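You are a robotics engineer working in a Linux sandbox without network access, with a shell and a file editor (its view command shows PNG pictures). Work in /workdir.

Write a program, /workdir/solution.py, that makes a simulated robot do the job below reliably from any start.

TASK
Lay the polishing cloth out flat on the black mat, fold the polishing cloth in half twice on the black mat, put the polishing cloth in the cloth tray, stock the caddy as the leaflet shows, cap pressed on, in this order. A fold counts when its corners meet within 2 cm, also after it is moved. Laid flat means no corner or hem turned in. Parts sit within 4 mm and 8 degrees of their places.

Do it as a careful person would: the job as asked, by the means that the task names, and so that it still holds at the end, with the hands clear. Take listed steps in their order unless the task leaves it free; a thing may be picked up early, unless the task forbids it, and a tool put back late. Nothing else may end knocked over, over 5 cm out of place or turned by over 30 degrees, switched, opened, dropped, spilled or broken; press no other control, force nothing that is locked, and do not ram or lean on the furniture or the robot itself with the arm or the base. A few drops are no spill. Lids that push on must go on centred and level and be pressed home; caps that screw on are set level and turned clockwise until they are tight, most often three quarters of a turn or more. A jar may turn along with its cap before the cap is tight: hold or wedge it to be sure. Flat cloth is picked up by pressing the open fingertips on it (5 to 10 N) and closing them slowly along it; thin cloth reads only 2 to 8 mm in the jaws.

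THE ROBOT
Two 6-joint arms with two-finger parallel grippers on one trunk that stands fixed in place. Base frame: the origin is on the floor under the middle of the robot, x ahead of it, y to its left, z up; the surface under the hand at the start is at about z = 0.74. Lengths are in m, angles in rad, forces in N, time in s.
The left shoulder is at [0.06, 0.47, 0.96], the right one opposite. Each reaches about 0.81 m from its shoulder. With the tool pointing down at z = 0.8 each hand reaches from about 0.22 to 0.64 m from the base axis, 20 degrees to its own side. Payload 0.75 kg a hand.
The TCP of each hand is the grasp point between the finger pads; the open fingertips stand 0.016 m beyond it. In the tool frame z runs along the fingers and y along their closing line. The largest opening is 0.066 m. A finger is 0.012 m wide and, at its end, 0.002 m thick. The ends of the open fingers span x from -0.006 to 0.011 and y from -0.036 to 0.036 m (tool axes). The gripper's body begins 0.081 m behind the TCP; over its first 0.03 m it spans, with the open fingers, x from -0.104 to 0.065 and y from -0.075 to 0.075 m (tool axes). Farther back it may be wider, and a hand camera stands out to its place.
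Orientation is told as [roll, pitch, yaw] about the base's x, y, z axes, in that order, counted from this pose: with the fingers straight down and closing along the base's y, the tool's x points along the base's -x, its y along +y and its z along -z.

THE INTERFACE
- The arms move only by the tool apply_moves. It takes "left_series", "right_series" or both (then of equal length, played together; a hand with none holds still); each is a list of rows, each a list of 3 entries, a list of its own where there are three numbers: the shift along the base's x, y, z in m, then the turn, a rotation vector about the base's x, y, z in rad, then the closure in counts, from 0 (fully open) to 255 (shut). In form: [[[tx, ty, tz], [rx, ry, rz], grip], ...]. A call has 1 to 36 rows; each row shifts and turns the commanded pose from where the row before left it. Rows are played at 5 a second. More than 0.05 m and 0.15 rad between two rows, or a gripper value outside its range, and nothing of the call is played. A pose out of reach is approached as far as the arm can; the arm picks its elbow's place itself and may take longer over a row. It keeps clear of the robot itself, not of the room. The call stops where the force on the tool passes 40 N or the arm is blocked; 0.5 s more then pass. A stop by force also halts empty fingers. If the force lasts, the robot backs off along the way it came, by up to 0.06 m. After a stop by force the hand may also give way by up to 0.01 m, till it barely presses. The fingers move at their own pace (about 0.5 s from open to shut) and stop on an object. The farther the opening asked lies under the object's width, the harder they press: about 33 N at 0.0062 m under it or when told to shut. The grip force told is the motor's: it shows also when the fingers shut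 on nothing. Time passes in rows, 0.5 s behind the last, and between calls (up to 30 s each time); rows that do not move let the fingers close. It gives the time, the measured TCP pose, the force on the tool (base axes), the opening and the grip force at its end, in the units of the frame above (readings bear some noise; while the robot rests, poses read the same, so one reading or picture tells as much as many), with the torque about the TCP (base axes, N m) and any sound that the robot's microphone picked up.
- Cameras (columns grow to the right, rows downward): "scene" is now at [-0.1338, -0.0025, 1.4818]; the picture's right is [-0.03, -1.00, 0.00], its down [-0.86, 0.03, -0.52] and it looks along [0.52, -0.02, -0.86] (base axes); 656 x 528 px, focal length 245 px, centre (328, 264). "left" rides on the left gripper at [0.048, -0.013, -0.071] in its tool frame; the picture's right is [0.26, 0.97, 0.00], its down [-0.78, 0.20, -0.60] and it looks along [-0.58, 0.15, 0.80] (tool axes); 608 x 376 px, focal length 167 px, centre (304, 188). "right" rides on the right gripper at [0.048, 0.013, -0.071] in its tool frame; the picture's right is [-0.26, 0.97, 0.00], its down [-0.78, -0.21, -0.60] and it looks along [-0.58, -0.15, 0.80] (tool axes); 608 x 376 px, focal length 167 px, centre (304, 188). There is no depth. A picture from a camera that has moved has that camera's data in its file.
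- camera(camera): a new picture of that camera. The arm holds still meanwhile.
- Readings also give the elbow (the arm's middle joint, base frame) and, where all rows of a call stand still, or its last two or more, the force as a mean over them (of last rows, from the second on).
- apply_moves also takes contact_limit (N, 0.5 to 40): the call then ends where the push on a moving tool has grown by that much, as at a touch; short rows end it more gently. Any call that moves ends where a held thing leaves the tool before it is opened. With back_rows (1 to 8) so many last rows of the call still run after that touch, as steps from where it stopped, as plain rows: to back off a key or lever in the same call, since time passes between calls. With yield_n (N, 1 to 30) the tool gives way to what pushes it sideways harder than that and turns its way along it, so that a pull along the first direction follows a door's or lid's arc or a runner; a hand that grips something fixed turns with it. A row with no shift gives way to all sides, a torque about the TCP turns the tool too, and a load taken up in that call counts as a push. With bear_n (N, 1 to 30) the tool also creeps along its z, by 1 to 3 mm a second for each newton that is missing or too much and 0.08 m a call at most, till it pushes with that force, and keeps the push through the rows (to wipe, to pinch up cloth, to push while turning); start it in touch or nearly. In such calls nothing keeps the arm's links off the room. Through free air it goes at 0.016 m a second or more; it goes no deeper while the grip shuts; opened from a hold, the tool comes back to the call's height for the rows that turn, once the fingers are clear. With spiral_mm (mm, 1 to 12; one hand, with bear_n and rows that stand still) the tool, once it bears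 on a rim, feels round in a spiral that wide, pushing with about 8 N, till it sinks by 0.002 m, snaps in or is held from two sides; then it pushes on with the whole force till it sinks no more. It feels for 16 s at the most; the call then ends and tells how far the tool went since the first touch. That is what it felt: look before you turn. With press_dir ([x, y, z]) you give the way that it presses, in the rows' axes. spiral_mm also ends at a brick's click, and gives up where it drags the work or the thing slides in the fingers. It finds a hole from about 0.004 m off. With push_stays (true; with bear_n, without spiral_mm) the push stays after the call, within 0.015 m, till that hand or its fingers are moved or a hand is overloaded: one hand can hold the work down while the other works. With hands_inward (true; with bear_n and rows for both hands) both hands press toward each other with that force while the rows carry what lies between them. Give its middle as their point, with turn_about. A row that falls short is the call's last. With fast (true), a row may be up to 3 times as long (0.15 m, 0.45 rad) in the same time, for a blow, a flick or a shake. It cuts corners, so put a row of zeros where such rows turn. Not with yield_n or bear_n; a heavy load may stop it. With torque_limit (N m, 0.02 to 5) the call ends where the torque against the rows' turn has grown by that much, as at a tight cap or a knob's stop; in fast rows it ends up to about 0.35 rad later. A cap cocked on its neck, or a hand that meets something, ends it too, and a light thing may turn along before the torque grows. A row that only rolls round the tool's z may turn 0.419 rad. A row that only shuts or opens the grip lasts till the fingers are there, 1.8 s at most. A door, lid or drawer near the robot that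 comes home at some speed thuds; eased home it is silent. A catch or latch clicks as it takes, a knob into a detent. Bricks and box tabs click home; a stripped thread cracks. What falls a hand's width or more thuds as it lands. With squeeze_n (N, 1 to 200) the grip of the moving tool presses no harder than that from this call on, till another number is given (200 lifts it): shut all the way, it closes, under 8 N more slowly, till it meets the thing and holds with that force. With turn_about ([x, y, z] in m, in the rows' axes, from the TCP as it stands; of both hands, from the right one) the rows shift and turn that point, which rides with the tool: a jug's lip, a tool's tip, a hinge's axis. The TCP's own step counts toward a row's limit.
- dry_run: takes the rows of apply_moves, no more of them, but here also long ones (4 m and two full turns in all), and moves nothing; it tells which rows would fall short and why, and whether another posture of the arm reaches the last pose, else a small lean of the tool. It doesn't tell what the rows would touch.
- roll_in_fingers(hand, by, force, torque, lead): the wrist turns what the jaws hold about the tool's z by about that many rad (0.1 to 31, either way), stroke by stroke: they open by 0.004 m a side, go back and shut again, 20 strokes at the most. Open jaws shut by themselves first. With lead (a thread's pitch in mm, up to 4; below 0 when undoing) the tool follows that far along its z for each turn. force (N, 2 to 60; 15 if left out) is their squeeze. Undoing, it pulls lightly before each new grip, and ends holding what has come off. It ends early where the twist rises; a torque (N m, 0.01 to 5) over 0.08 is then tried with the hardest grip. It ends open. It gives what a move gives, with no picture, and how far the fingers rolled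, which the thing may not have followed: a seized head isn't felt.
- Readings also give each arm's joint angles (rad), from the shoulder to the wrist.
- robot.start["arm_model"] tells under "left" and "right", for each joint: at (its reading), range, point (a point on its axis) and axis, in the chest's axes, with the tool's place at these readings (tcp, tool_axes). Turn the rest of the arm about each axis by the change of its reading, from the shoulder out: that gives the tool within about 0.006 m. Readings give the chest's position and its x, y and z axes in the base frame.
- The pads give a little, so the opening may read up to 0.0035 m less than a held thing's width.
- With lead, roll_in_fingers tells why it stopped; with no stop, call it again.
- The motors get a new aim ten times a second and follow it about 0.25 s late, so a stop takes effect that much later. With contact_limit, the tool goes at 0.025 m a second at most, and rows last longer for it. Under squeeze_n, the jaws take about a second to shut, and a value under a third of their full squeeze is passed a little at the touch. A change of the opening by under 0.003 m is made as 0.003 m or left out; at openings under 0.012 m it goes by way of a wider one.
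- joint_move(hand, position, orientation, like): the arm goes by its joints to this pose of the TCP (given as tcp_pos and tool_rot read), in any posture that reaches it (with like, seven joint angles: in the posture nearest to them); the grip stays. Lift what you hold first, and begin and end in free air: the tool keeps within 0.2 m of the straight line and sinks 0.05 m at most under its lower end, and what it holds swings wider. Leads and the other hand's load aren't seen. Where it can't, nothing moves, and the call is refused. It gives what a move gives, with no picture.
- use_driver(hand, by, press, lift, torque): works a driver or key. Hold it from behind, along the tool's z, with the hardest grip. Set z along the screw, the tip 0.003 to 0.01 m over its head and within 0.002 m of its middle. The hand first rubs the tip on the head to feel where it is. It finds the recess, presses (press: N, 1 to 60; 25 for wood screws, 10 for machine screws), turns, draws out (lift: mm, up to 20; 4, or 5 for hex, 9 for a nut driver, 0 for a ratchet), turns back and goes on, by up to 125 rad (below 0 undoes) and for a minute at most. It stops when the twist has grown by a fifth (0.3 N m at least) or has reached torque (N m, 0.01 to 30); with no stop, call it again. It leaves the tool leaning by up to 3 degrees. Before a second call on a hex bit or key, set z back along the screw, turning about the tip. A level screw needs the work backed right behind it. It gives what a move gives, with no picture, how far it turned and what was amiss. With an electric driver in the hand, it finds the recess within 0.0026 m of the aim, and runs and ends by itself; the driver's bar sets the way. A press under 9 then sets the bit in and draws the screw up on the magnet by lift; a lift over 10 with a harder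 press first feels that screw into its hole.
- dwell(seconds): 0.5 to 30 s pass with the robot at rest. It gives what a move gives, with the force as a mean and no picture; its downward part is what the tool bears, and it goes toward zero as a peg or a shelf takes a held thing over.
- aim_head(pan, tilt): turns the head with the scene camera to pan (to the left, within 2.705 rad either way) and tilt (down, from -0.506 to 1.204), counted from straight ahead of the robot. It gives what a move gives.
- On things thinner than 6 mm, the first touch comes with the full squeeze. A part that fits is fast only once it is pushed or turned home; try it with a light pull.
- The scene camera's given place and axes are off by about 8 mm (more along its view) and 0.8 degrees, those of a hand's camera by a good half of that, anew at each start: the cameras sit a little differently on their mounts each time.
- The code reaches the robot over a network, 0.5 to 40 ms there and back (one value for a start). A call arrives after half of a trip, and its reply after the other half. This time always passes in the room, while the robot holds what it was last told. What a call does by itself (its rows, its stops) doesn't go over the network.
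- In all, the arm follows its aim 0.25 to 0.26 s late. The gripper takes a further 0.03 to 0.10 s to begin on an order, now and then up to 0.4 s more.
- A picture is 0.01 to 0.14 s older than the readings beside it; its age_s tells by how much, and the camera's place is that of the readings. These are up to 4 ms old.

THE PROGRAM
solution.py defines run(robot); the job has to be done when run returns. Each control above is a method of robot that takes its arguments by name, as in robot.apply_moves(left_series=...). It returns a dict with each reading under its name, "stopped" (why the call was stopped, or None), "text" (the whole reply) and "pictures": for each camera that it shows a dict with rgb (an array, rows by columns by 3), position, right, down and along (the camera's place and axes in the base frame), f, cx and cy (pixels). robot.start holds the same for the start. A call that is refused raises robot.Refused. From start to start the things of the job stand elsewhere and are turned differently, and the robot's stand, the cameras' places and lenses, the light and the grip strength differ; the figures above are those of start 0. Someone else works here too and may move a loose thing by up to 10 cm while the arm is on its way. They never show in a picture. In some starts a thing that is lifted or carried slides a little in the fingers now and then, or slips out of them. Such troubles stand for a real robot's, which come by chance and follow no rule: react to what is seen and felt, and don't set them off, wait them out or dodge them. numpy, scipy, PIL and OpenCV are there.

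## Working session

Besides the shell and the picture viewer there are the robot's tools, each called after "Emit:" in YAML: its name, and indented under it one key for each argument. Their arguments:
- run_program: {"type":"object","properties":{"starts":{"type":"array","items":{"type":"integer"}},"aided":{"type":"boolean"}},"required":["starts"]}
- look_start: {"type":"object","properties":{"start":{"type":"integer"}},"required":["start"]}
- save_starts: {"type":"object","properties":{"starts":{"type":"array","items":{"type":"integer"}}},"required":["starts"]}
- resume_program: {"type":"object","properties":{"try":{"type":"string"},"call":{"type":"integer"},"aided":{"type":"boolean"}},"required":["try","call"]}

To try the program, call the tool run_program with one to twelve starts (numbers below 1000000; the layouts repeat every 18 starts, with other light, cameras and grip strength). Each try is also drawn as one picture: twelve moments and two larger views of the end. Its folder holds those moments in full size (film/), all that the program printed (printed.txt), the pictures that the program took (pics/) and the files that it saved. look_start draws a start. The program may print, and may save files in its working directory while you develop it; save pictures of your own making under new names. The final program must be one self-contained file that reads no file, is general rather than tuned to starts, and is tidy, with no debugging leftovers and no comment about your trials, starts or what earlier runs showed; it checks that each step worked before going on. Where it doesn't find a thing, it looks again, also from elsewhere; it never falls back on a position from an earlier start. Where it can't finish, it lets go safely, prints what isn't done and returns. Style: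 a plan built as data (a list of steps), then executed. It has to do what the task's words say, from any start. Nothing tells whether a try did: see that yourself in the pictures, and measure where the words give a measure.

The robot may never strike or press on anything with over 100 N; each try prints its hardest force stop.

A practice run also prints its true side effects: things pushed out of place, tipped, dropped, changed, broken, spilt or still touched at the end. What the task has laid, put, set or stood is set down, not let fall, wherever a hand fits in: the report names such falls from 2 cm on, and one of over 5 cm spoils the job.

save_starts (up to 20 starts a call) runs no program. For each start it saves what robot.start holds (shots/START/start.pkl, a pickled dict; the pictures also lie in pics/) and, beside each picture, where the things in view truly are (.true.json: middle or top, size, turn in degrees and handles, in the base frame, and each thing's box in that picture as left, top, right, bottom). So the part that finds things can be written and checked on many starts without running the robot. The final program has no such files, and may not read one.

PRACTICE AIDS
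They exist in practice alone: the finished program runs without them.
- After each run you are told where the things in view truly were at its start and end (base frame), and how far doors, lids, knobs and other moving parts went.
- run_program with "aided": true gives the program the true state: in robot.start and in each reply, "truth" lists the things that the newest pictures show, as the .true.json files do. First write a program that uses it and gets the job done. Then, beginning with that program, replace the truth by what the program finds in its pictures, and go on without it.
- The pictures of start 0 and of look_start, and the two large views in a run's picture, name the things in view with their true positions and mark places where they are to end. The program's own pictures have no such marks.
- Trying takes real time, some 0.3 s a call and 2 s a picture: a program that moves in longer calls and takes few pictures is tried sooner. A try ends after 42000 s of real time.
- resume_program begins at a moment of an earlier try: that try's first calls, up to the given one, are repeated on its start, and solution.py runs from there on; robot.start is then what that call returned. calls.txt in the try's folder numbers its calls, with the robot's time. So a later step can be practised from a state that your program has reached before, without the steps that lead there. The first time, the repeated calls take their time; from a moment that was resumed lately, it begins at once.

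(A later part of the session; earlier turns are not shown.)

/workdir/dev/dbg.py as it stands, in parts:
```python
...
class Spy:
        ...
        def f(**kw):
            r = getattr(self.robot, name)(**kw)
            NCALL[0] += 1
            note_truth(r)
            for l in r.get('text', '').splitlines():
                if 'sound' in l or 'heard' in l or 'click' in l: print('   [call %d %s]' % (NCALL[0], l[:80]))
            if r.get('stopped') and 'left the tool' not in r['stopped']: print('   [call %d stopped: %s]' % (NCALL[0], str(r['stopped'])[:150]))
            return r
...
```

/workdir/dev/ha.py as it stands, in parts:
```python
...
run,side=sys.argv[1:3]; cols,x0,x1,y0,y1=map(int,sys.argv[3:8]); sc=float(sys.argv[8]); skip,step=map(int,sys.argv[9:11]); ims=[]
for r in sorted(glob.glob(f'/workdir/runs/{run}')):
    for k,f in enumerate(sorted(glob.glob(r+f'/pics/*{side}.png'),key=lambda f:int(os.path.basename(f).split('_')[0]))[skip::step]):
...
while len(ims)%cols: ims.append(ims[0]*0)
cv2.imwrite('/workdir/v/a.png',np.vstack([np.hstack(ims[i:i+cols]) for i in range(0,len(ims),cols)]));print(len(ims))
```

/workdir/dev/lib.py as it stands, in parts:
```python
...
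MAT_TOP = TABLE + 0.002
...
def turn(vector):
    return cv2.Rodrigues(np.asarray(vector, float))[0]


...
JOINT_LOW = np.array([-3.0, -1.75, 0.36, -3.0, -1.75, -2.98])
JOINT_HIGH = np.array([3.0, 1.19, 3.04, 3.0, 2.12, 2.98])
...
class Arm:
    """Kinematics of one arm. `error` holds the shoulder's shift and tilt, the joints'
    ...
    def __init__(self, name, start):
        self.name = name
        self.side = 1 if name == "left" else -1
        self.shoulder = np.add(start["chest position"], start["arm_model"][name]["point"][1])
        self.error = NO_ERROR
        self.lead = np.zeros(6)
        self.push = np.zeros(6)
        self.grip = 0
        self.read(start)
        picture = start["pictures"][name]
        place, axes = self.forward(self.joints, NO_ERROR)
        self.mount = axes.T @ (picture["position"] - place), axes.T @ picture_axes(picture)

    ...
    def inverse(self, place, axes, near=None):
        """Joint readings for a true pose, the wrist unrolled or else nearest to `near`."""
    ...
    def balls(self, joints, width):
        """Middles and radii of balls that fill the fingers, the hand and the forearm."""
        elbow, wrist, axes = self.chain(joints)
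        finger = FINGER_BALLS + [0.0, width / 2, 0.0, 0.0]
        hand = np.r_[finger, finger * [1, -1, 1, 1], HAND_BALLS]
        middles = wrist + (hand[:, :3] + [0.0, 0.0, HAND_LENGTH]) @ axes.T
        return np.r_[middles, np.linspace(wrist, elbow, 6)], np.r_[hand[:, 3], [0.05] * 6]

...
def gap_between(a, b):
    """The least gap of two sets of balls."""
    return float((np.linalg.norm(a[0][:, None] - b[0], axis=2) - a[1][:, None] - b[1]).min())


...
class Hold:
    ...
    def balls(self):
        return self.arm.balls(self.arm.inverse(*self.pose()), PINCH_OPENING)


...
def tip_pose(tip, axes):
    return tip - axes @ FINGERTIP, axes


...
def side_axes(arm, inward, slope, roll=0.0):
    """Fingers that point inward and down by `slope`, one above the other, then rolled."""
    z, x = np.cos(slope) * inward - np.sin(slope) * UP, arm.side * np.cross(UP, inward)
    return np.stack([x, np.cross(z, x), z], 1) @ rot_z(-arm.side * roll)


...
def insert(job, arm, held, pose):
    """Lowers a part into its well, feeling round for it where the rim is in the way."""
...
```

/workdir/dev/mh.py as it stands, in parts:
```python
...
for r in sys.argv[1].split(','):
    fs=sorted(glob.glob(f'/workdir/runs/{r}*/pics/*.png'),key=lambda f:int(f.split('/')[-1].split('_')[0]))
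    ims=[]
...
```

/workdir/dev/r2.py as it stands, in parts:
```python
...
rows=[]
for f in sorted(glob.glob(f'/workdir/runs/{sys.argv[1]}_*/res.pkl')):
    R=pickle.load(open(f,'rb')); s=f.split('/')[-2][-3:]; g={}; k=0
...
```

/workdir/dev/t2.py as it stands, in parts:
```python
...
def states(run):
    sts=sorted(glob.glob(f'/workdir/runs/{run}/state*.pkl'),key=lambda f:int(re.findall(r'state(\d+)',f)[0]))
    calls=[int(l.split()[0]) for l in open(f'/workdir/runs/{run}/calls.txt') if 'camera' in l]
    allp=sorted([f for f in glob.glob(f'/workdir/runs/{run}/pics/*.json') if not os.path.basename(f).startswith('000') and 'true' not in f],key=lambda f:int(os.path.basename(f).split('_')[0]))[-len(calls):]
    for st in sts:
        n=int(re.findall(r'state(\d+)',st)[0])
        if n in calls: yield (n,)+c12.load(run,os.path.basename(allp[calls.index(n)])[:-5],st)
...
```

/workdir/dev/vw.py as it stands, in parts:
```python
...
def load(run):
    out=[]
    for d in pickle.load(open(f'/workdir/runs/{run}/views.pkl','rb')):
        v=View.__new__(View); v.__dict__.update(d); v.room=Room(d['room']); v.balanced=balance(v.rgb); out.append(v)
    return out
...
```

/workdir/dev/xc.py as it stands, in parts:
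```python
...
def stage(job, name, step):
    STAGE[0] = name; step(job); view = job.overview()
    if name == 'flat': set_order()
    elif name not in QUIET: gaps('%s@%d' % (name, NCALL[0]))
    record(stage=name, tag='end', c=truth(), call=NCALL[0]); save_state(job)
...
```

Emit:
run_program:
  starts: [313,314,315,316,317,318,319,320,321,322,325,327]
  aided: true

```text
start 313: the program ran to its end; ended at 343 s after 256 calls; force stops 0; side effects: none; picture: runs/098_start313/film.png
truly, at the start (base frame, m): polishing cloth middle [0.383, 0.274, 0.742], its own corners [[0.263, 0.46, 0.741], [0.201, 0.164, 0.74], [0.495, 0.096, 0.744], [0.547, 0.388, 0.775]], 100% lying open; black mat top [0.455, -0.05, 0.742], turned -90.0 degrees; cloth tray top [0.373, -0.416, 0.744], turned -93.0 degrees; cleaning caddy middle [0.571, 0.316, 0.756], turned 100.0 degrees; dropper bottle middle [0.59, -0.338, 0.78], turned 133.0 degrees; dust blower middle [0.572, -0.589, 0.797], turned -32.0 degrees; swab tube middle [0.599, -0.509, 0.78], turned -102.0 degrees; dropper cap middle [0.652, -0.345, 0.75], turned -81.0 degrees; cloth tray middle [0.373, -0.416, 0.752], turned -93.0 degrees
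truly, at the end (base frame, m): polishing cloth middle [0.396, -0.028, 0.744], its own corners [[0.241, 0.023, 0.743], [0.53, 0.063, 0.743], [0.532, 0.064, 0.746], [0.241, 0.02, 0.744]], 52% lying open; black mat top [0.455, -0.05, 0.742], turned -90.0 degrees; cloth tray top [0.373, -0.416, 0.744], turned -93.0 degrees; cleaning caddy middle [0.571, 0.316, 0.756], turned 100.0 degrees; dropper bottle middle [0.59, -0.338, 0.78], turned 133.0 degrees; dust blower middle [0.572, -0.589, 0.797], turned -32.0 degrees; swab tube middle [0.599, -0.509, 0.78], turned -102.0 degrees; dropper cap middle [0.652, -0.345, 0.75], turned -81.0 degrees; cloth tray middle [0.373, -0.416, 0.752], turned -93.0 degrees
V2 | turn@129 5,1 | -0.00 | -0.00 | -0.00 | -0.98
ERR Failed('the fingers did not get both layers of the halved cloth') ['main:2132', 'stage:2116', 'fold_again:1311']

start 314: the program ran to its end; ended at 348 s after 251 calls; force stops 0; side effects: none; picture: runs/098_start314/film.png
truly, at the start (base frame, m): polishing cloth middle [0.363, 0.347, 0.741], its own corners [[0.224, 0.52, 0.741], [0.193, 0.219, 0.736], [0.493, 0.181, 0.742], [0.525, 0.482, 0.741]], 100% lying open; black mat top [0.455, -0.05, 0.742], turned -90.0 degrees; cloth tray top [0.375, -0.396, 0.744], turned -87.0 degrees; cleaning caddy middle [0.609, 0.339, 0.756], turned 52.0 degrees; dropper bottle middle [0.566, -0.418, 0.78], turned 56.0 degrees; dust blower middle [0.505, -0.565, 0.797], turned -72.0 degrees; swab tube middle [0.727, -0.376, 0.78], turned 8.0 degrees; dropper cap middle [0.556, -0.346, 0.75], turned 36.0 degrees; cloth tray middle [0.375, -0.396, 0.752], turned -87.0 degrees
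truly, at the end (base frame, m): polishing cloth middle [0.379, -0.406, 0.749], its own corners [[0.311, -0.341, 0.757], [0.309, -0.335, 0.745], [0.307, -0.333, 0.747], [0.314, -0.33, 0.749]], 26% lying open; black mat top [0.455, -0.05, 0.742], turned -90.0 degrees; cloth tray top [0.375, -0.396, 0.744], turned -87.0 degrees; cleaning caddy middle [0.609, 0.339, 0.756], turned 52.0 degrees; dropper bottle middle [0.566, -0.418, 0.78], turned 56.0 degrees; dust blower middle [0.505, -0.565, 0.797], turned -72.0 degrees; swab tube middle [0.727, -0.376, 0.78], turned 8.0 degrees; dropper cap middle [0.556, -0.346, 0.75], turned 36.0 degrees; cloth tray middle [0.375, -0.396, 0.752], turned -87.0 degrees
V0 | turn@129 3,4 | -0.00 | +0.00 | w 2.4 2.0 | f2@217 x 3 6 -66 y 2 -4 -5 W72 | face@229 x 4 6 -67 y 1 -5 14 W76 | tray@251 x 2 5 -6 y 2 -5 -2 W14

start 315: the program ran to its end; ended at 380 s after 261 calls; force stops 1, the hardest at 40 N; side effects: none; picture: runs/098_start315/film.png
truly, at the start (base frame, m): polishing cloth middle [0.35, 0.335, 0.74], its own corners [[0.223, 0.517, 0.741], [0.19, 0.22, 0.706], [0.468, 0.161, 0.743], [0.521, 0.458, 0.741]], 100% lying open; black mat top [0.455, -0.05, 0.742], turned -90.0 degrees; cloth tray top [0.394, -0.402, 0.744], turned -95.0 degrees; cleaning caddy middle [0.578, 0.24, 0.756], turned -138.0 degrees; dropper bottle middle [0.579, -0.333, 0.78], turned -178.0 degrees; dust blower middle [0.579, -0.467, 0.797], turned 62.0 degrees; swab tube middle [0.652, -0.556, 0.78], turned -134.0 degrees; dropper cap middle [0.582, -0.547, 0.75], turned -125.0 degrees; cloth tray middle [0.394, -0.402, 0.752], turned -95.0 degrees
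truly, at the end (base frame, m): polishing cloth middle [0.393, -0.419, 0.75], its own corners [[0.457, -0.346, 0.752], [0.46, -0.34, 0.745], [0.462, -0.34, 0.748], [0.468, -0.361, 0.75]], 27% lying open; black mat top [0.455, -0.05, 0.742], turned -90.0 degrees; cloth tray top [0.394, -0.402, 0.744], turned -95.0 degrees; cleaning caddy middle [0.578, 0.24, 0.756], turned -138.0 degrees; dropper bottle middle [0.579, -0.333, 0.78], turned -178.0 degrees; dust blower middle [0.579, -0.467, 0.797], turned 62.0 degrees; swab tube middle [0.652, -0.556, 0.78], turned -134.0 degrees; dropper cap middle [0.582, -0.547, 0.75], turned -125.0 degrees; cloth tray middle [0.394, -0.402, 0.752], turned -95.0 degrees
   [call 76 stopped: stopped in row 15 (left hand): the force on the tool passed its limit at 40 N (the readings are from after the stop); the commanded pose is now the me]
Laying the cloth out again: a hand struck something
V5 | turn@140 6,4 | -0.00 | +0.00 | w 2.6 2.0 | f2@228 x 2 7 7 y -1 -12 -14 W21 | face@241 x -1 -10 4 y -2 -9 11 W24 | tray@261 x 0 -21 -6 y -2 -8 3 W23

start 316: the program ran to its end; ended at 285 s after 192 calls; force stops 0; side effects: none; picture: runs/098_start316/film.png
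truly, at the start (base frame, m): polishing cloth middle [0.418, 0.292, 0.743], its own corners [[0.298, 0.476, 0.741], [0.238, 0.181, 0.741], [0.534, 0.117, 0.744], [0.588, 0.389, 0.744]], 100% lying open; black mat top [0.455, -0.05, 0.742], turned -90.0 degrees; cloth tray top [0.408, -0.408, 0.744], turned -95.0 degrees; cleaning caddy middle [0.598, 0.298, 0.756], turned 126.0 degrees; dropper bottle middle [0.617, -0.411, 0.78], turned 164.0 degrees; dust blower middle [0.481, -0.591, 0.797], turned -20.0 degrees; swab tube middle [0.666, -0.576, 0.78], turned 98.0 degrees; dropper cap middle [0.685, -0.323, 0.75], turned 83.0 degrees; cloth tray middle [0.408, -0.408, 0.752], turned -95.0 degrees
truly, at the end (base frame, m): polishing cloth middle [0.485, 0.003, 0.747], its own corners [[0.526, 0.094, 0.744], [0.536, 0.088, 0.743], [0.538, 0.09, 0.745], [0.543, 0.083, 0.748]], 27% lying open; black mat top [0.455, -0.05, 0.742], turned -90.0 degrees; cloth tray top [0.408, -0.408, 0.744], turned -95.0 degrees; cleaning caddy middle [0.598, 0.298, 0.756], turned 126.0 degrees; dropper bottle middle [0.617, -0.411, 0.78], turned 164.0 degrees; dust blower middle [0.481, -0.591, 0.797], turned -20.0 degrees; swab tube middle [0.666, -0.576, 0.78], turned 98.0 degrees; dropper cap middle [0.685, -0.323, 0.75], turned 83.0 degrees; leaflet middle [0.824, 0.108, 0.873], turned -88.0 degrees; cloth tray middle [0.408, -0.408, 0.752], turned -95.0 degrees
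V3 | turn@117 6,5 | +0.00 | w 2.3 1.9 | f2@179 x 3 5 6 y 2 -5 -15 W18 | face@190 x 2 -5 6 y -2 -7 10 W21
ERR Failed("a place is out of the right arm's reach") ['main:2132', 'stage:2116', 'put_in_tray:1339', 'scoop_fold:1248', 'come_down:1121', 'follow:315']

start 317: the program ran to its end; ended at 335 s after 220 calls; force stops 0; side effects: none; picture: runs/098_start317/film.png
truly, at the start (base frame, m): polishing cloth middle [0.35, 0.292, 0.74], its own corners [[0.216, 0.469, 0.741], [0.188, 0.169, 0.713], [0.475, 0.123, 0.742], [0.516, 0.422, 0.741]], 100% lying open; black mat top [0.455, -0.1, 0.742], turned -90.0 degrees; cloth tray top [0.373, -0.461, 0.744], turned -88.0 degrees; cleaning caddy middle [0.615, 0.242, 0.756], turned -178.0 degrees; dropper bottle middle [0.527, -0.577, 0.78], turned 100.0 degrees; dust blower middle [0.695, -0.478, 0.797], turned -38.0 degrees; swab tube middle [0.597, -0.456, 0.78], turned -54.0 degrees; dropper cap middle [0.632, -0.402, 0.75], turned -170.0 degrees; cloth tray middle [0.373, -0.461, 0.752], turned -88.0 degrees
truly, at the end (base frame, m): polishing cloth middle [0.383, -0.477, 0.749], its own corners [[0.318, -0.404, 0.747], [0.321, -0.39, 0.745], [0.323, -0.389, 0.748], [0.336, -0.396, 0.75]], 28% lying open; black mat top [0.455, -0.1, 0.742], turned -90.0 degrees; cloth tray top [0.373, -0.461, 0.744], turned -88.0 degrees; cleaning caddy middle [0.615, 0.242, 0.756], turned -178.0 degrees; dropper bottle middle [0.527, -0.577, 0.78], turned 100.0 degrees; dust blower middle [0.695, -0.478, 0.797], turned -38.0 degrees; swab tube middle [0.597, -0.456, 0.78], turned -54.0 degrees; dropper cap middle [0.632, -0.402, 0.75], turned -170.0 degrees; cloth tray middle [0.373, -0.461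, 0.752], turned -88.0 degrees
V3 | turn@129 4,4 | +0.00 | w 2.0 1.7 | f2@186 x 4 1 9 y -1 -4 -19 W23 | face@198 x 3 0 3 y -2 -3 -7 W9 | tray@220 x 1 -6 -14 y -2 -15 3 W20

start 318: the program ran to its end; ended at 417 s after 288 calls; force stops 0; side effects: none; picture: runs/098_start318/film.png
truly, at the start (base frame, m): polishing cloth middle [0.349, 0.283, 0.74], its own corners [[0.189, 0.424, 0.716], [0.208, 0.123, 0.741], [0.51, 0.147, 0.742], [0.481, 0.448, 0.741]], 100% lying open; black mat top [0.455, -0.1, 0.742], turned -90.0 degrees; cloth tray top [0.368, -0.452, 0.744], turned -88.0 degrees; cleaning caddy middle [0.593, 0.322, 0.756], turned -171.0 degrees; dropper bottle middle [0.646, -0.459, 0.78], turned 123.0 degrees; dust blower middle [0.528, -0.578, 0.797], turned 176.0 degrees; swab tube middle [0.45, -0.627, 0.78], turned -31.0 degrees; dropper cap middle [0.686, -0.524, 0.75], turned -96.0 degrees; cloth tray middle [0.368, -0.452, 0.752], turned -88.0 degrees
truly, at the end (base frame, m): polishing cloth middle [0.404, -0.029, 0.745], its own corners [[0.253, 0.035, 0.743], [0.543, 0.048, 0.743], [0.551, 0.051, 0.745], [0.261, 0.04, 0.747]], 53% lying open; cloth tray top [0.368, -0.452, 0.744], turned -88.0 degrees; cleaning caddy middle [0.593, 0.322, 0.756], turned -171.0 degrees; dropper bottle middle [0.646, -0.459, 0.78], turned 123.0 degrees; dust blower middle [0.528, -0.578, 0.797], turned 176.0 degrees; swab tube middle [0.45, -0.627, 0.78], turned -31.0 degrees; dropper cap middle [0.686, -0.524, 0.75], turned -96.0 degrees; cloth tray middle [0.368, -0.452, 0.752], turned -88.0 degrees
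V1 | turn@167 8,8 | -0.37 | -0.00 | -0.00 | -0.22
ERR Failed('the fingers did not get both layers of the halved cloth') ['main:2132', 'stage:2116', 'fold_again:1311']

start 319: the program ran to its end; ended at 384 s after 271 calls; force stops 0; side effects: none; picture: runs/098_start319/film.png
truly, at the start (base frame, m): polishing cloth middle [0.355, 0.367, 0.74], its own corners [[0.24, 0.557, 0.741], [0.191, 0.264, 0.702], [0.462, 0.185, 0.742], [0.533, 0.479, 0.741]], 100% lying open; black mat top [0.455, -0.05, 0.742], turned -90.0 degrees; cloth tray top [0.408, -0.308, 0.745], turned 87.0 degrees; cleaning caddy middle [0.537, 0.284, 0.756], turned -101.0 degrees; dropper bottle middle [0.512, -0.464, 0.78], turned 158.0 degrees; dust blower middle [0.656, -0.552, 0.797], turned 6.0 degrees; swab tube middle [0.441, -0.505, 0.78], turned -87.0 degrees; dropper cap middle [0.684, -0.435, 0.75], turned 91.0 degrees; cloth tray middle [0.408, -0.308, 0.753], turned 87.0 degrees
truly, at the end (base frame, m): polishing cloth middle [0.403, -0.33, 0.751], its own corners [[0.331, -0.333, 0.761], [0.476, -0.252, 0.747], [0.481, -0.252, 0.75], [0.49, -0.275, 0.75]], 27% lying open; black mat top [0.455, -0.05, 0.742], turned -90.0 degrees; cloth tray top [0.407, -0.31, 0.745], turned 86.0 degrees; cleaning caddy middle [0.537, 0.284, 0.756], turned -101.0 degrees; dropper bottle middle [0.512, -0.464, 0.78], turned 158.0 degrees; dust blower middle [0.656, -0.552, 0.797], turned 6.0 degrees; swab tube middle [0.441, -0.505, 0.78], turned -87.0 degrees; dropper cap middle [0.684, -0.435, 0.75], turned 91.0 degrees; cloth tray middle [0.407, -0.31, 0.753], turned 86.0 degrees
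V5 | turn@122 7,6 | -0.22 | -0.18 | +0.00 | w 2.0 2.0 | f2@238 x 6 16 -129 y 4 -12 -126 W189 | face@250 x 4 -8 -136 y -5 -15 117 W187 | tray@271 x 0 -23 -83 y -5 -14 144 W171

start 320: the program ran to its end; ended at 336 s after 223 calls; force stops 0; side effects: none; picture: runs/098_start320/film.png
truly, at the start (base frame, m): polishing cloth middle [0.339, 0.299, 0.74], its own corners [[0.195, 0.463, 0.726], [0.191, 0.161, 0.712], [0.479, 0.142, 0.745], [0.492, 0.444, 0.741]], 100% lying open; black mat top [0.455, -0.05, 0.742], turned -90.0 degrees; cloth tray top [0.373, -0.397, 0.744], turned -94.0 degrees; cleaning caddy middle [0.558, 0.228, 0.757], turned 66.0 degrees; dropper bottle middle [0.442, -0.601, 0.78], turned -68.0 degrees; dust blower middle [0.59, -0.461, 0.797], turned 141.0 degrees; swab tube middle [0.623, -0.374, 0.78], turned 97.0 degrees; dropper cap middle [0.529, -0.528, 0.75], turned -117.0 degrees; cloth tray middle [0.373, -0.397, 0.752], turned -94.0 degrees
truly, at the end (base frame, m): polishing cloth middle [0.376, -0.412, 0.749], its own corners [[0.332, -0.334, 0.755], [0.32, -0.328, 0.745], [0.323, -0.326, 0.748], [0.327, -0.327, 0.749]], 27% lying open; black mat top [0.455, -0.05, 0.742], turned -90.0 degrees; cloth tray top [0.373, -0.397, 0.744], turned -94.0 degrees; cleaning caddy middle [0.558, 0.228, 0.757], turned 66.0 degrees; dropper bottle middle [0.442, -0.601, 0.78], turned -68.0 degrees; dust blower middle [0.59, -0.461, 0.797], turned 141.0 degrees; swab tube middle [0.623, -0.374, 0.78], turned 97.0 degrees; dropper cap middle [0.529, -0.528, 0.75], turned -117.0 degrees; cloth tray middle [0.373, -0.397, 0.752], turned -94.0 degrees
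V2 | turn@136 5,4 | +0.00 | w 2.6 1.9 | f2@191 x 4 5 9 y 0 -1 -27 W29 | face@202 x 4 4 -11 y -1 -1 -26 W31 | tray@223 x 2 1 -6 y -3 -7 -12 W17

start 321: the program ran to its end; ended at 325 s after 221 calls; force stops 0; side effects: none; picture: runs/098_start321/film.png
truly, at the start (base frame, m): polishing cloth middle [0.346, 0.282, 0.74], its own corners [[0.213, 0.46, 0.741], [0.192, 0.161, 0.704], [0.47, 0.111, 0.744], [0.513, 0.411, 0.741]], 100% lying open; black mat top [0.455, -0.05, 0.742], turned -90.0 degrees; cloth tray top [0.393, -0.436, 0.744], turned -88.0 degrees; cleaning caddy middle [0.597, 0.25, 0.756], turned 102.0 degrees; dropper bottle middle [0.652, -0.333, 0.78], turned -154.0 degrees; dust blower middle [0.711, -0.5, 0.797], turned -66.0 degrees; swab tube middle [0.629, -0.405, 0.78], turned 26.0 degrees; dropper cap middle [0.553, -0.335, 0.75], turned 77.0 degrees; cloth tray middle [0.393, -0.436, 0.752], turned -88.0 degrees
truly, at the end (base frame, m): polishing cloth middle [0.392, -0.461, 0.749], its own corners [[0.473, -0.389, 0.746], [0.455, -0.383, 0.745], [0.462, -0.397, 0.747], [0.477, -0.405, 0.747]], 26% lying open; black mat top [0.455, -0.05, 0.742], turned -90.0 degrees; cloth tray top [0.393, -0.436, 0.744], turned -88.0 degrees; cleaning caddy middle [0.597, 0.25, 0.756], turned 102.0 degrees; dropper bottle middle [0.652, -0.333, 0.78], turned -154.0 degrees; dust blower middle [0.711, -0.5, 0.797], turned -66.0 degrees; swab tube middle [0.629, -0.405, 0.78], turned 26.0 degrees; dropper cap middle [0.553, -0.335, 0.75], turned 77.0 degrees; cloth tray middle [0.393, -0.436, 0.752], turned -88.0 degrees
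V1 | turn@131 4,4 | +0.00 | w 2.4 2.0 | f2@188 x 2 14 16 y -1 -3 -9 W20 | face@200 x -1 1 10 y -3 -15 3 W21 | tray@221 x -14 -22 -6 y -7 -22 -18 W31

start 322: the program ran to its end; ended at 330 s after 223 calls; force stops 0; side effects: none; picture: runs/098_start322/film.png
truly, at the start (base frame, m): polishing cloth middle [0.349, 0.298, 0.741], its own corners [[0.213, 0.473, 0.741], [0.188, 0.173, 0.714], [0.477, 0.131, 0.744], [0.514, 0.428, 0.741]], 100% lying open; black mat top [0.455, -0.05, 0.742], turned -90.0 degrees; cloth tray top [0.378, -0.414, 0.744], turned -90.0 degrees; cleaning caddy middle [0.566, 0.367, 0.756], turned -122.0 degrees; dropper bottle middle [0.564, -0.343, 0.78], turned -120.0 degrees; dust blower middle [0.555, -0.435, 0.797], turned -102.0 degrees; swab tube middle [0.662, -0.397, 0.78], turned -64.0 degrees; dropper cap middle [0.672, -0.5, 0.75], turned 95.0 degrees; cloth tray middle [0.378, -0.414, 0.752], turned -90.0 degrees
truly, at the end (base frame, m): polishing cloth middle [0.375, -0.425, 0.748], its own corners [[0.293, -0.361, 0.745], [0.307, -0.352, 0.745], [0.308, -0.351, 0.747], [0.315, -0.345, 0.75]], 28% lying open; black mat top [0.455, -0.05, 0.742], turned -90.0 degrees; cloth tray top [0.378, -0.414, 0.744], turned -90.0 degrees; cleaning caddy middle [0.566, 0.367, 0.756], turned -122.0 degrees; dropper bottle middle [0.564, -0.343, 0.78], turned -120.0 degrees; dust blower middle [0.555, -0.435, 0.797], turned -102.0 degrees; swab tube middle [0.662, -0.397, 0.78], turned -64.0 degrees; dropper cap middle [0.672, -0.5, 0.75], turned 95.0 degrees; cloth tray middle [0.378, -0.414, 0.752], turned -90.0 degrees
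V4 | turn@133 4,4 | +0.00 | w 2.7 1.9 | f2@189 x 3 9 11 y 0 -4 -5 W13 | face@202 x 2 1 5 y -3 -10 -3 W12 | tray@223 x 1 7 -9 y -1 -8 14 W28

start 325: the program ran to its end; ended at 275 s after 190 calls; force stops 0; side effects: none; picture: runs/098_start325/film.png
truly, at the start (base frame, m): polishing cloth middle [0.363, 0.262, 0.742], its own corners [[0.219, 0.43, 0.741], [0.197, 0.129, 0.738], [0.5, 0.102, 0.744], [0.522, 0.401, 0.741]], 100% lying open; black mat top [0.455, -0.05, 0.742], turned -90.0 degrees; cloth tray top [0.397, -0.404, 0.744], turned -90.0 degrees; cleaning caddy middle [0.551, 0.267, 0.756], turned -114.0 degrees; dropper bottle middle [0.555, -0.472, 0.78], turned 18.0 degrees; dust blower middle [0.697, -0.512, 0.797], turned 58.0 degrees; swab tube middle [0.541, -0.601, 0.78], turned 134.0 degrees; dropper cap middle [0.569, -0.357, 0.75], turned -67.0 degrees; cloth tray middle [0.397, -0.404, 0.752], turned -90.0 degrees
truly, at the end (base frame, m): polishing cloth middle [0.446, 0.014, 0.748], its own corners [[0.465, 0.116, 0.748], [0.47, 0.107, 0.743], [0.472, 0.108, 0.745], [0.467, 0.106, 0.747]], 26% lying open; black mat top [0.455, -0.05, 0.742], turned -90.0 degrees; cloth tray top [0.397, -0.404, 0.744], turned -90.0 degrees; cleaning caddy middle [0.551, 0.267, 0.756], turned -114.0 degrees; dropper bottle middle [0.555, -0.472, 0.78], turned 18.0 degrees; dust blower middle [0.697, -0.512, 0.797], turned 58.0 degrees; swab tube middle [0.541, -0.601, 0.78], turned 134.0 degrees; dropper cap middle [0.569, -0.357, 0.75], turned -67.0 degrees; cloth tray middle [0.397, -0.404, 0.752], turned -90.0 degrees
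V4 | turn@121 4,3 | +0.00 | w 2.5 2.1 | f2@178 x 3 -3 -1 y 1 0 9 W13 | face@189 x 1 -1 9 y -2 3 5 W11
ERR Failed('a place is out of reach') ['main:2132', 'stage:2116', 'put_in_tray:1339', 'scoop_fold:1247', 'swing:331']

start 327: the program ran to its end; ended at 326 s after 218 calls; force stops 0; side effects: none; picture: runs/098_start327/film.png
truly, at the start (base frame, m): polishing cloth middle [0.396, 0.272, 0.743], its own corners [[0.224, 0.409, 0.741], [0.261, 0.109, 0.743], [0.56, 0.15, 0.751], [0.527, 0.436, 0.741]], 100% lying open; black mat top [0.455, -0.05, 0.742], turned -90.0 degrees; cloth tray top [0.388, -0.415, 0.744], turned -90.0 degrees; cleaning caddy middle [0.555, 0.283, 0.756], turned -100.0 degrees; dropper bottle middle [0.709, -0.347, 0.78], turned -117.0 degrees; dust blower middle [0.411, -0.589, 0.797], turned 131.0 degrees; swab tube middle [0.656, -0.523, 0.78], turned -160.0 degrees; dropper cap middle [0.55, -0.29, 0.75], turned 29.0 degrees; cloth tray middle [0.388, -0.415, 0.752], turned -90.0 degrees
truly, at the end (base frame, m): polishing cloth middle [0.383, -0.423, 0.749], its own corners [[0.297, -0.366, 0.745], [0.313, -0.354, 0.745], [0.313, -0.351, 0.747], [0.318, -0.35, 0.753]], 27% lying open; black mat top [0.455, -0.05, 0.742], turned -90.0 degrees; cloth tray top [0.388, -0.415, 0.744], turned -90.0 degrees; cleaning caddy middle [0.555, 0.283, 0.756], turned -100.0 degrees; dropper bottle middle [0.709, -0.347, 0.78], turned -117.0 degrees; dust blower middle [0.411, -0.589, 0.797], turned 131.0 degrees; swab tube middle [0.656, -0.523, 0.78], turned -160.0 degrees; dropper cap middle [0.55, -0.29, 0.75], turned 29.0 degrees; cloth tray middle [0.388, -0.415, 0.752], turned -90.0 degrees
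V0 | turn@125 5,4 | +0.00 | w 2.5 1.9 | f2@184 x 4 1 2 y 1 -5 -3 W23 | face@196 x 3 -1 4 y -1 -5 -2 W9 | tray@218 x 3 4 -12 y 0 -5 16 W28
```

```bash
cd /workdir; cat > dev/tv.py <<'E'
# tv.py RUN stage[,stage] cols half [tag]: top views centred on the cloth at the recorded stage ends
import sys,glob,json,os,cv2,pickle,numpy as np
run,stages,cols,half=sys.argv[1],sys.argv[2].split(','),int(sys.argv[3]),float(sys.argv[4]); ims=[]; N=1900//cols
for st in stages:
  for r in sorted(glob.glob(f'/workdir/runs/{run}')):
    if not os.path.exists(r+'/res.pkl'): continue
    rec=[x for x in pickle.load(open(r+'/res.pkl','rb')) if x['stage']==st.split(':')[0] and x['tag']==(st+':end').split(':')[1]]
    if not rec: continue
    calls=[l.split() for l in open(r+'/calls.txt') if l.split() and l.split()[0].isdigit()]
    pics=sorted(glob.glob(r+'/pics/*.png'),key=lambda f:int(os.path.basename(f).split('_')[0]))
    n=sum(1 for c in calls if c[3].startswith('camera') and int(c[0])>rec[-1]['call']); f=pics[len(pics)-1-n]
    j=json.load(open(f[:-4]+'.json')); im=cv2.imread(f)
    def top(c,half,N):
        X,Y=np.meshgrid(np.linspace(c[0]+half,c[0]-half,N),np.linspace(c[1]+half,c[1]-half,N),indexing='ij'); P=np.dstack([X,Y,X*0+.747])-j['position']
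        c3=P@np.array([j['right'],j['down'],j['along']]).T
        return cv2.remap(im,(c3[...,:2]/c3[...,2:]*j['f']+[j['cx']-.5,j['cy']-.5]).astype(np.float32),None,cv2.INTER_CUBIC),X,Y
    o,X,Y=top(rec[-1]['c'].mean(0),.25,100); o=o.astype(float); m=(o[...,1]>.64*o[...,2])&(o[...,1]<1.08*o[...,2])&(o[...,0]<.47*o[...,1])&(o[...,2]>60)
    o=top((np.median(X[m]),np.median(Y[m])),half,N)[0]; cv2.putText(o,r[-3:]+' '+st,(4,14),0,.45,(0,0,255),2); ims.append(o)
while len(ims)%cols: ims.append(ims[0]*0)
cv2.imwrite('/workdir/v/a.png',np.vstack([np.hstack(ims[i:i+cols]) for i in range(0,len(ims),cols)]))
E
head -3 runs/098_start314/calls.txt; python3 dev/tv.py '098_*' f2,face,tray 10 .125
```

```text
1 1.1 s aim_head
2 4.1 s apply_moves
3 4.1 s camera
```

View /workdir/v/a.png

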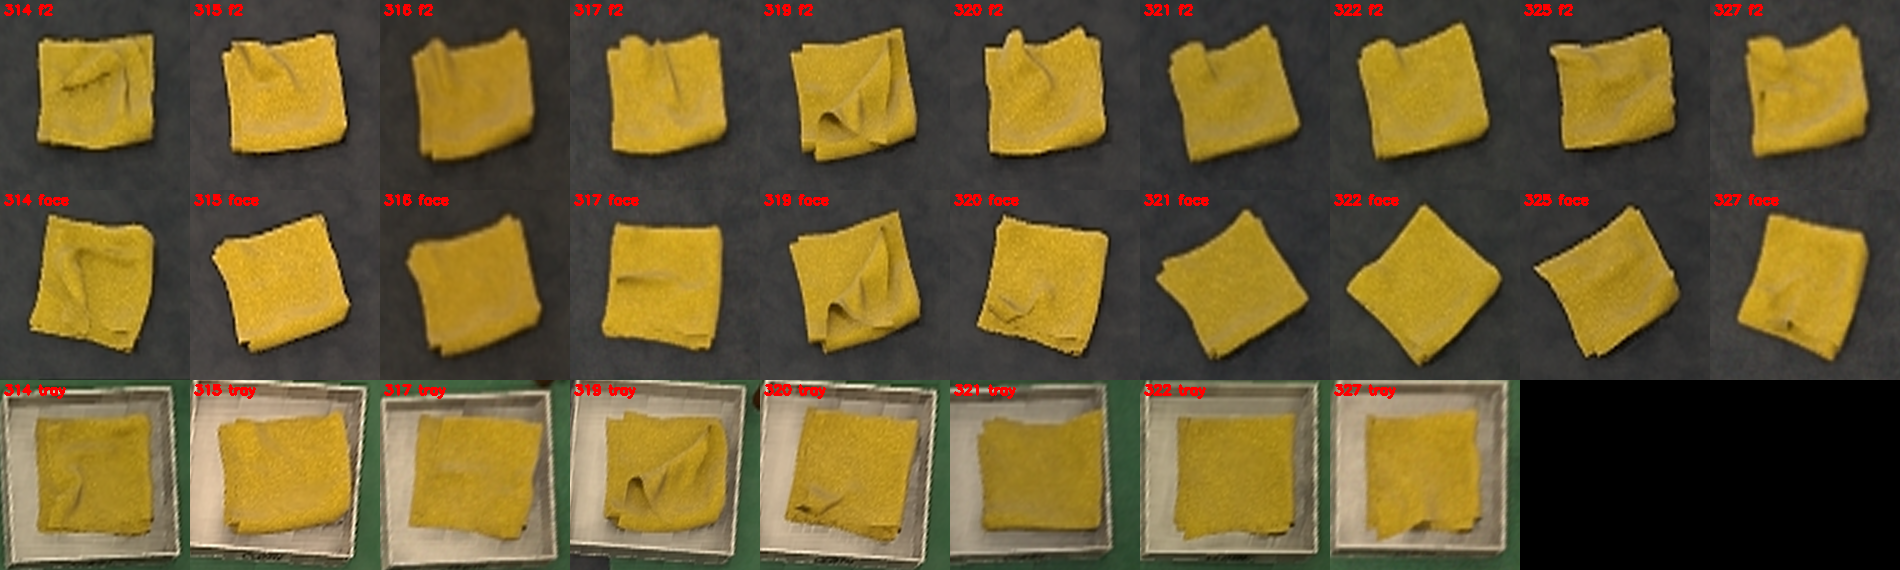

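```bash
cd /workdir
cat > dev/q7.py <<'E'
import sys,pickle; sys.path.insert(0,'/workdir/dev')
import lib
from lib import *
np.set_printoptions(precision=2,suppress=True,linewidth=190)
st=pickle.load(open('/workdir/shots/0/start.pkl','rb')); L,R=Arm('left',st),Arm('right',st)
lib.JOINT_LOW[[3,5]]=-9; lib.JOINT_HIGH[[3,5]]=9
X,Y=np.eye(3)[:2]
for xc,y0 in ((.435,.02),):
  near={L:np.array([0,0,0,1.5,0,0.]),R:np.zeros(6)}
  for ph,u,h,bl,br,pr in ((0,-1,.017,.7,1.57,.25),(.3,-.97,.05,.5,1.3,.6),(.7,-.8,.08,.3,.9,.9),(1.1,-.45,.1,.15,.5,1.25),(1.57,0,.105,0,0,1.57),(2.0,.45,.1,-.15,-.15,2),(2.4,.8,.08,-.3,-.3,2.4),(2.7,.97,.05,-.5,-.5,2.8),(2.85,1,.016,-.75,-.8,3.14),(3.0,1,.016,-.75,-.8,3.14),(3.0,1,.016,-.65,-.8,3.14)):
    o=[];B=[]
    for a,b,r,y,p in ((L,bl,.106,y0,ph),(R,br,.13,y0-.105,pr)):
        ax=turn(p*Y)@side_axes(a,-a.side*Y,b); q=a.inverse(*tip_pose(np.array([xc+r*u,y,MAT_TOP+h*r/.106**1 if 0 else MAT_TOP+h]),ax),near[a])
        if q is None: o.append(None); continue
        near[a]=q; bb=a.balls(q,0); B.append(bb); o+= [q[2:],'x%.3f z%.3f'%((bb[0][:19,0]-bb[1][:19]).min(),(bb[0][10:,2]-bb[1][10:]).min())]
    print(ph,*o,'%.3f'%gap_between(*B) if len(B)>1 else '')
E
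python3 dev/q7.py; cat > dev/hl.py <<'E'
import sys,glob,os,cv2,pickle,numpy as np
ims=[]
for r in sorted(glob.glob(f'/workdir/runs/{sys.argv[1]}')):
    calls=[l.split() for l in open(r+'/calls.txt')]; pics=sorted(glob.glob(r+'/pics/*.png'),key=lambda f:int(os.path.basename(f).split('_')[0]))
    for x in pickle.load(open(r+'/res.pkl','rb')):
        if x['tag']!='lifted': continue
        n=sum(1 for c in calls if c[3].startswith('camera') and int(c[0])>x['call']); im=cv2.imread(pics[len(pics)-2-n])
        px=x['extra'][1]; cv2.polylines(im,[cv2.convexHull(px.astype(np.int32))],True,(255,0,0))
        im=cv2.resize(np.ascontiguousarray(im[::-1,::-1][140:290,240:370]),None,fx=1.6,fy=1.6,interpolation=cv2.INTER_CUBIC)
        c=x['c']; cv2.putText(im,'%s w%.1f z%d,%d d%d'%(r[-3:],x['w'][0]*1e3,c[0,2]*1e3-743,c[3,2]*1e3-743,np.linalg.norm(c[0]-c[3])*1e3),(2,14),0,.45,(0,0,255),1); ims.append(im)
while len(ims)%9: ims.append(ims[0]*0)
cv2.imwrite('/workdir/v/a.png',np.vstack([np.hstack(ims[i:i+9]) for i in range(0,len(ims),9)]))
E
python3 dev/hl.py '098_*'
```

```text
0 [ 1.92  1.29 -0.57  0.87] x0.199 z0.767 [ 1.48  0.22  1.1  -2.34] x0.212 z0.816 0.055
0.3 [ 1.88  1.36 -0.88  0.62] x0.223 z0.776 [ 1.46  0.63  1.28 -2.61] x0.271 z0.817 0.098
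0.7 [ 1.81  1.3  -1.15  0.31] x0.262 z0.785 [ 1.54  1.05  1.38 -2.78] x0.318 z0.808 0.103
1.1 [ 1.72  1.21 -1.27 -0.06] x0.319 z0.783 [ 1.59  1.45  1.48 -2.73] x0.358 z0.788 0.104
1.57 [ 1.64  1.09 -1.27 -0.52] x0.357 z0.777 [ 1.78  1.95  1.37 -2.67] x0.357 z0.777 0.105
2.0 [ 1.55  1.04 -1.12 -0.99] x0.395 z0.782 [ 1.65  1.99  1.22 -2.17] x0.406 z0.782 0.105
2.4 [ 1.44  1.15 -0.92 -1.51] x0.429 z0.786 [ 1.5   1.89  1.02 -1.63] x0.449 z0.786 0.106
2.7 [ 1.31  1.45 -0.71 -2.07] x0.447 z0.776 [ 1.31  1.53  0.85 -0.93] x0.478 z0.776 0.105
2.85 [ 1.19  1.96 -0.57 -2.69] x0.452 z0.771 [ 0.96  0.9   0.94 -0.06] x0.494 z0.778 0.104
3.0 [ 1.05  2.11 -0.72 -2.94] x0.462 z0.772 [ 0.96  0.9   0.94 -0.06] x0.494 z0.778 0.103
3.0 [ 1.08  1.93 -0.75 -2.76] x0.463 z0.760 [ 0.96  0.9   0.94 -0.06] x0.494 z0.778 0.104
```

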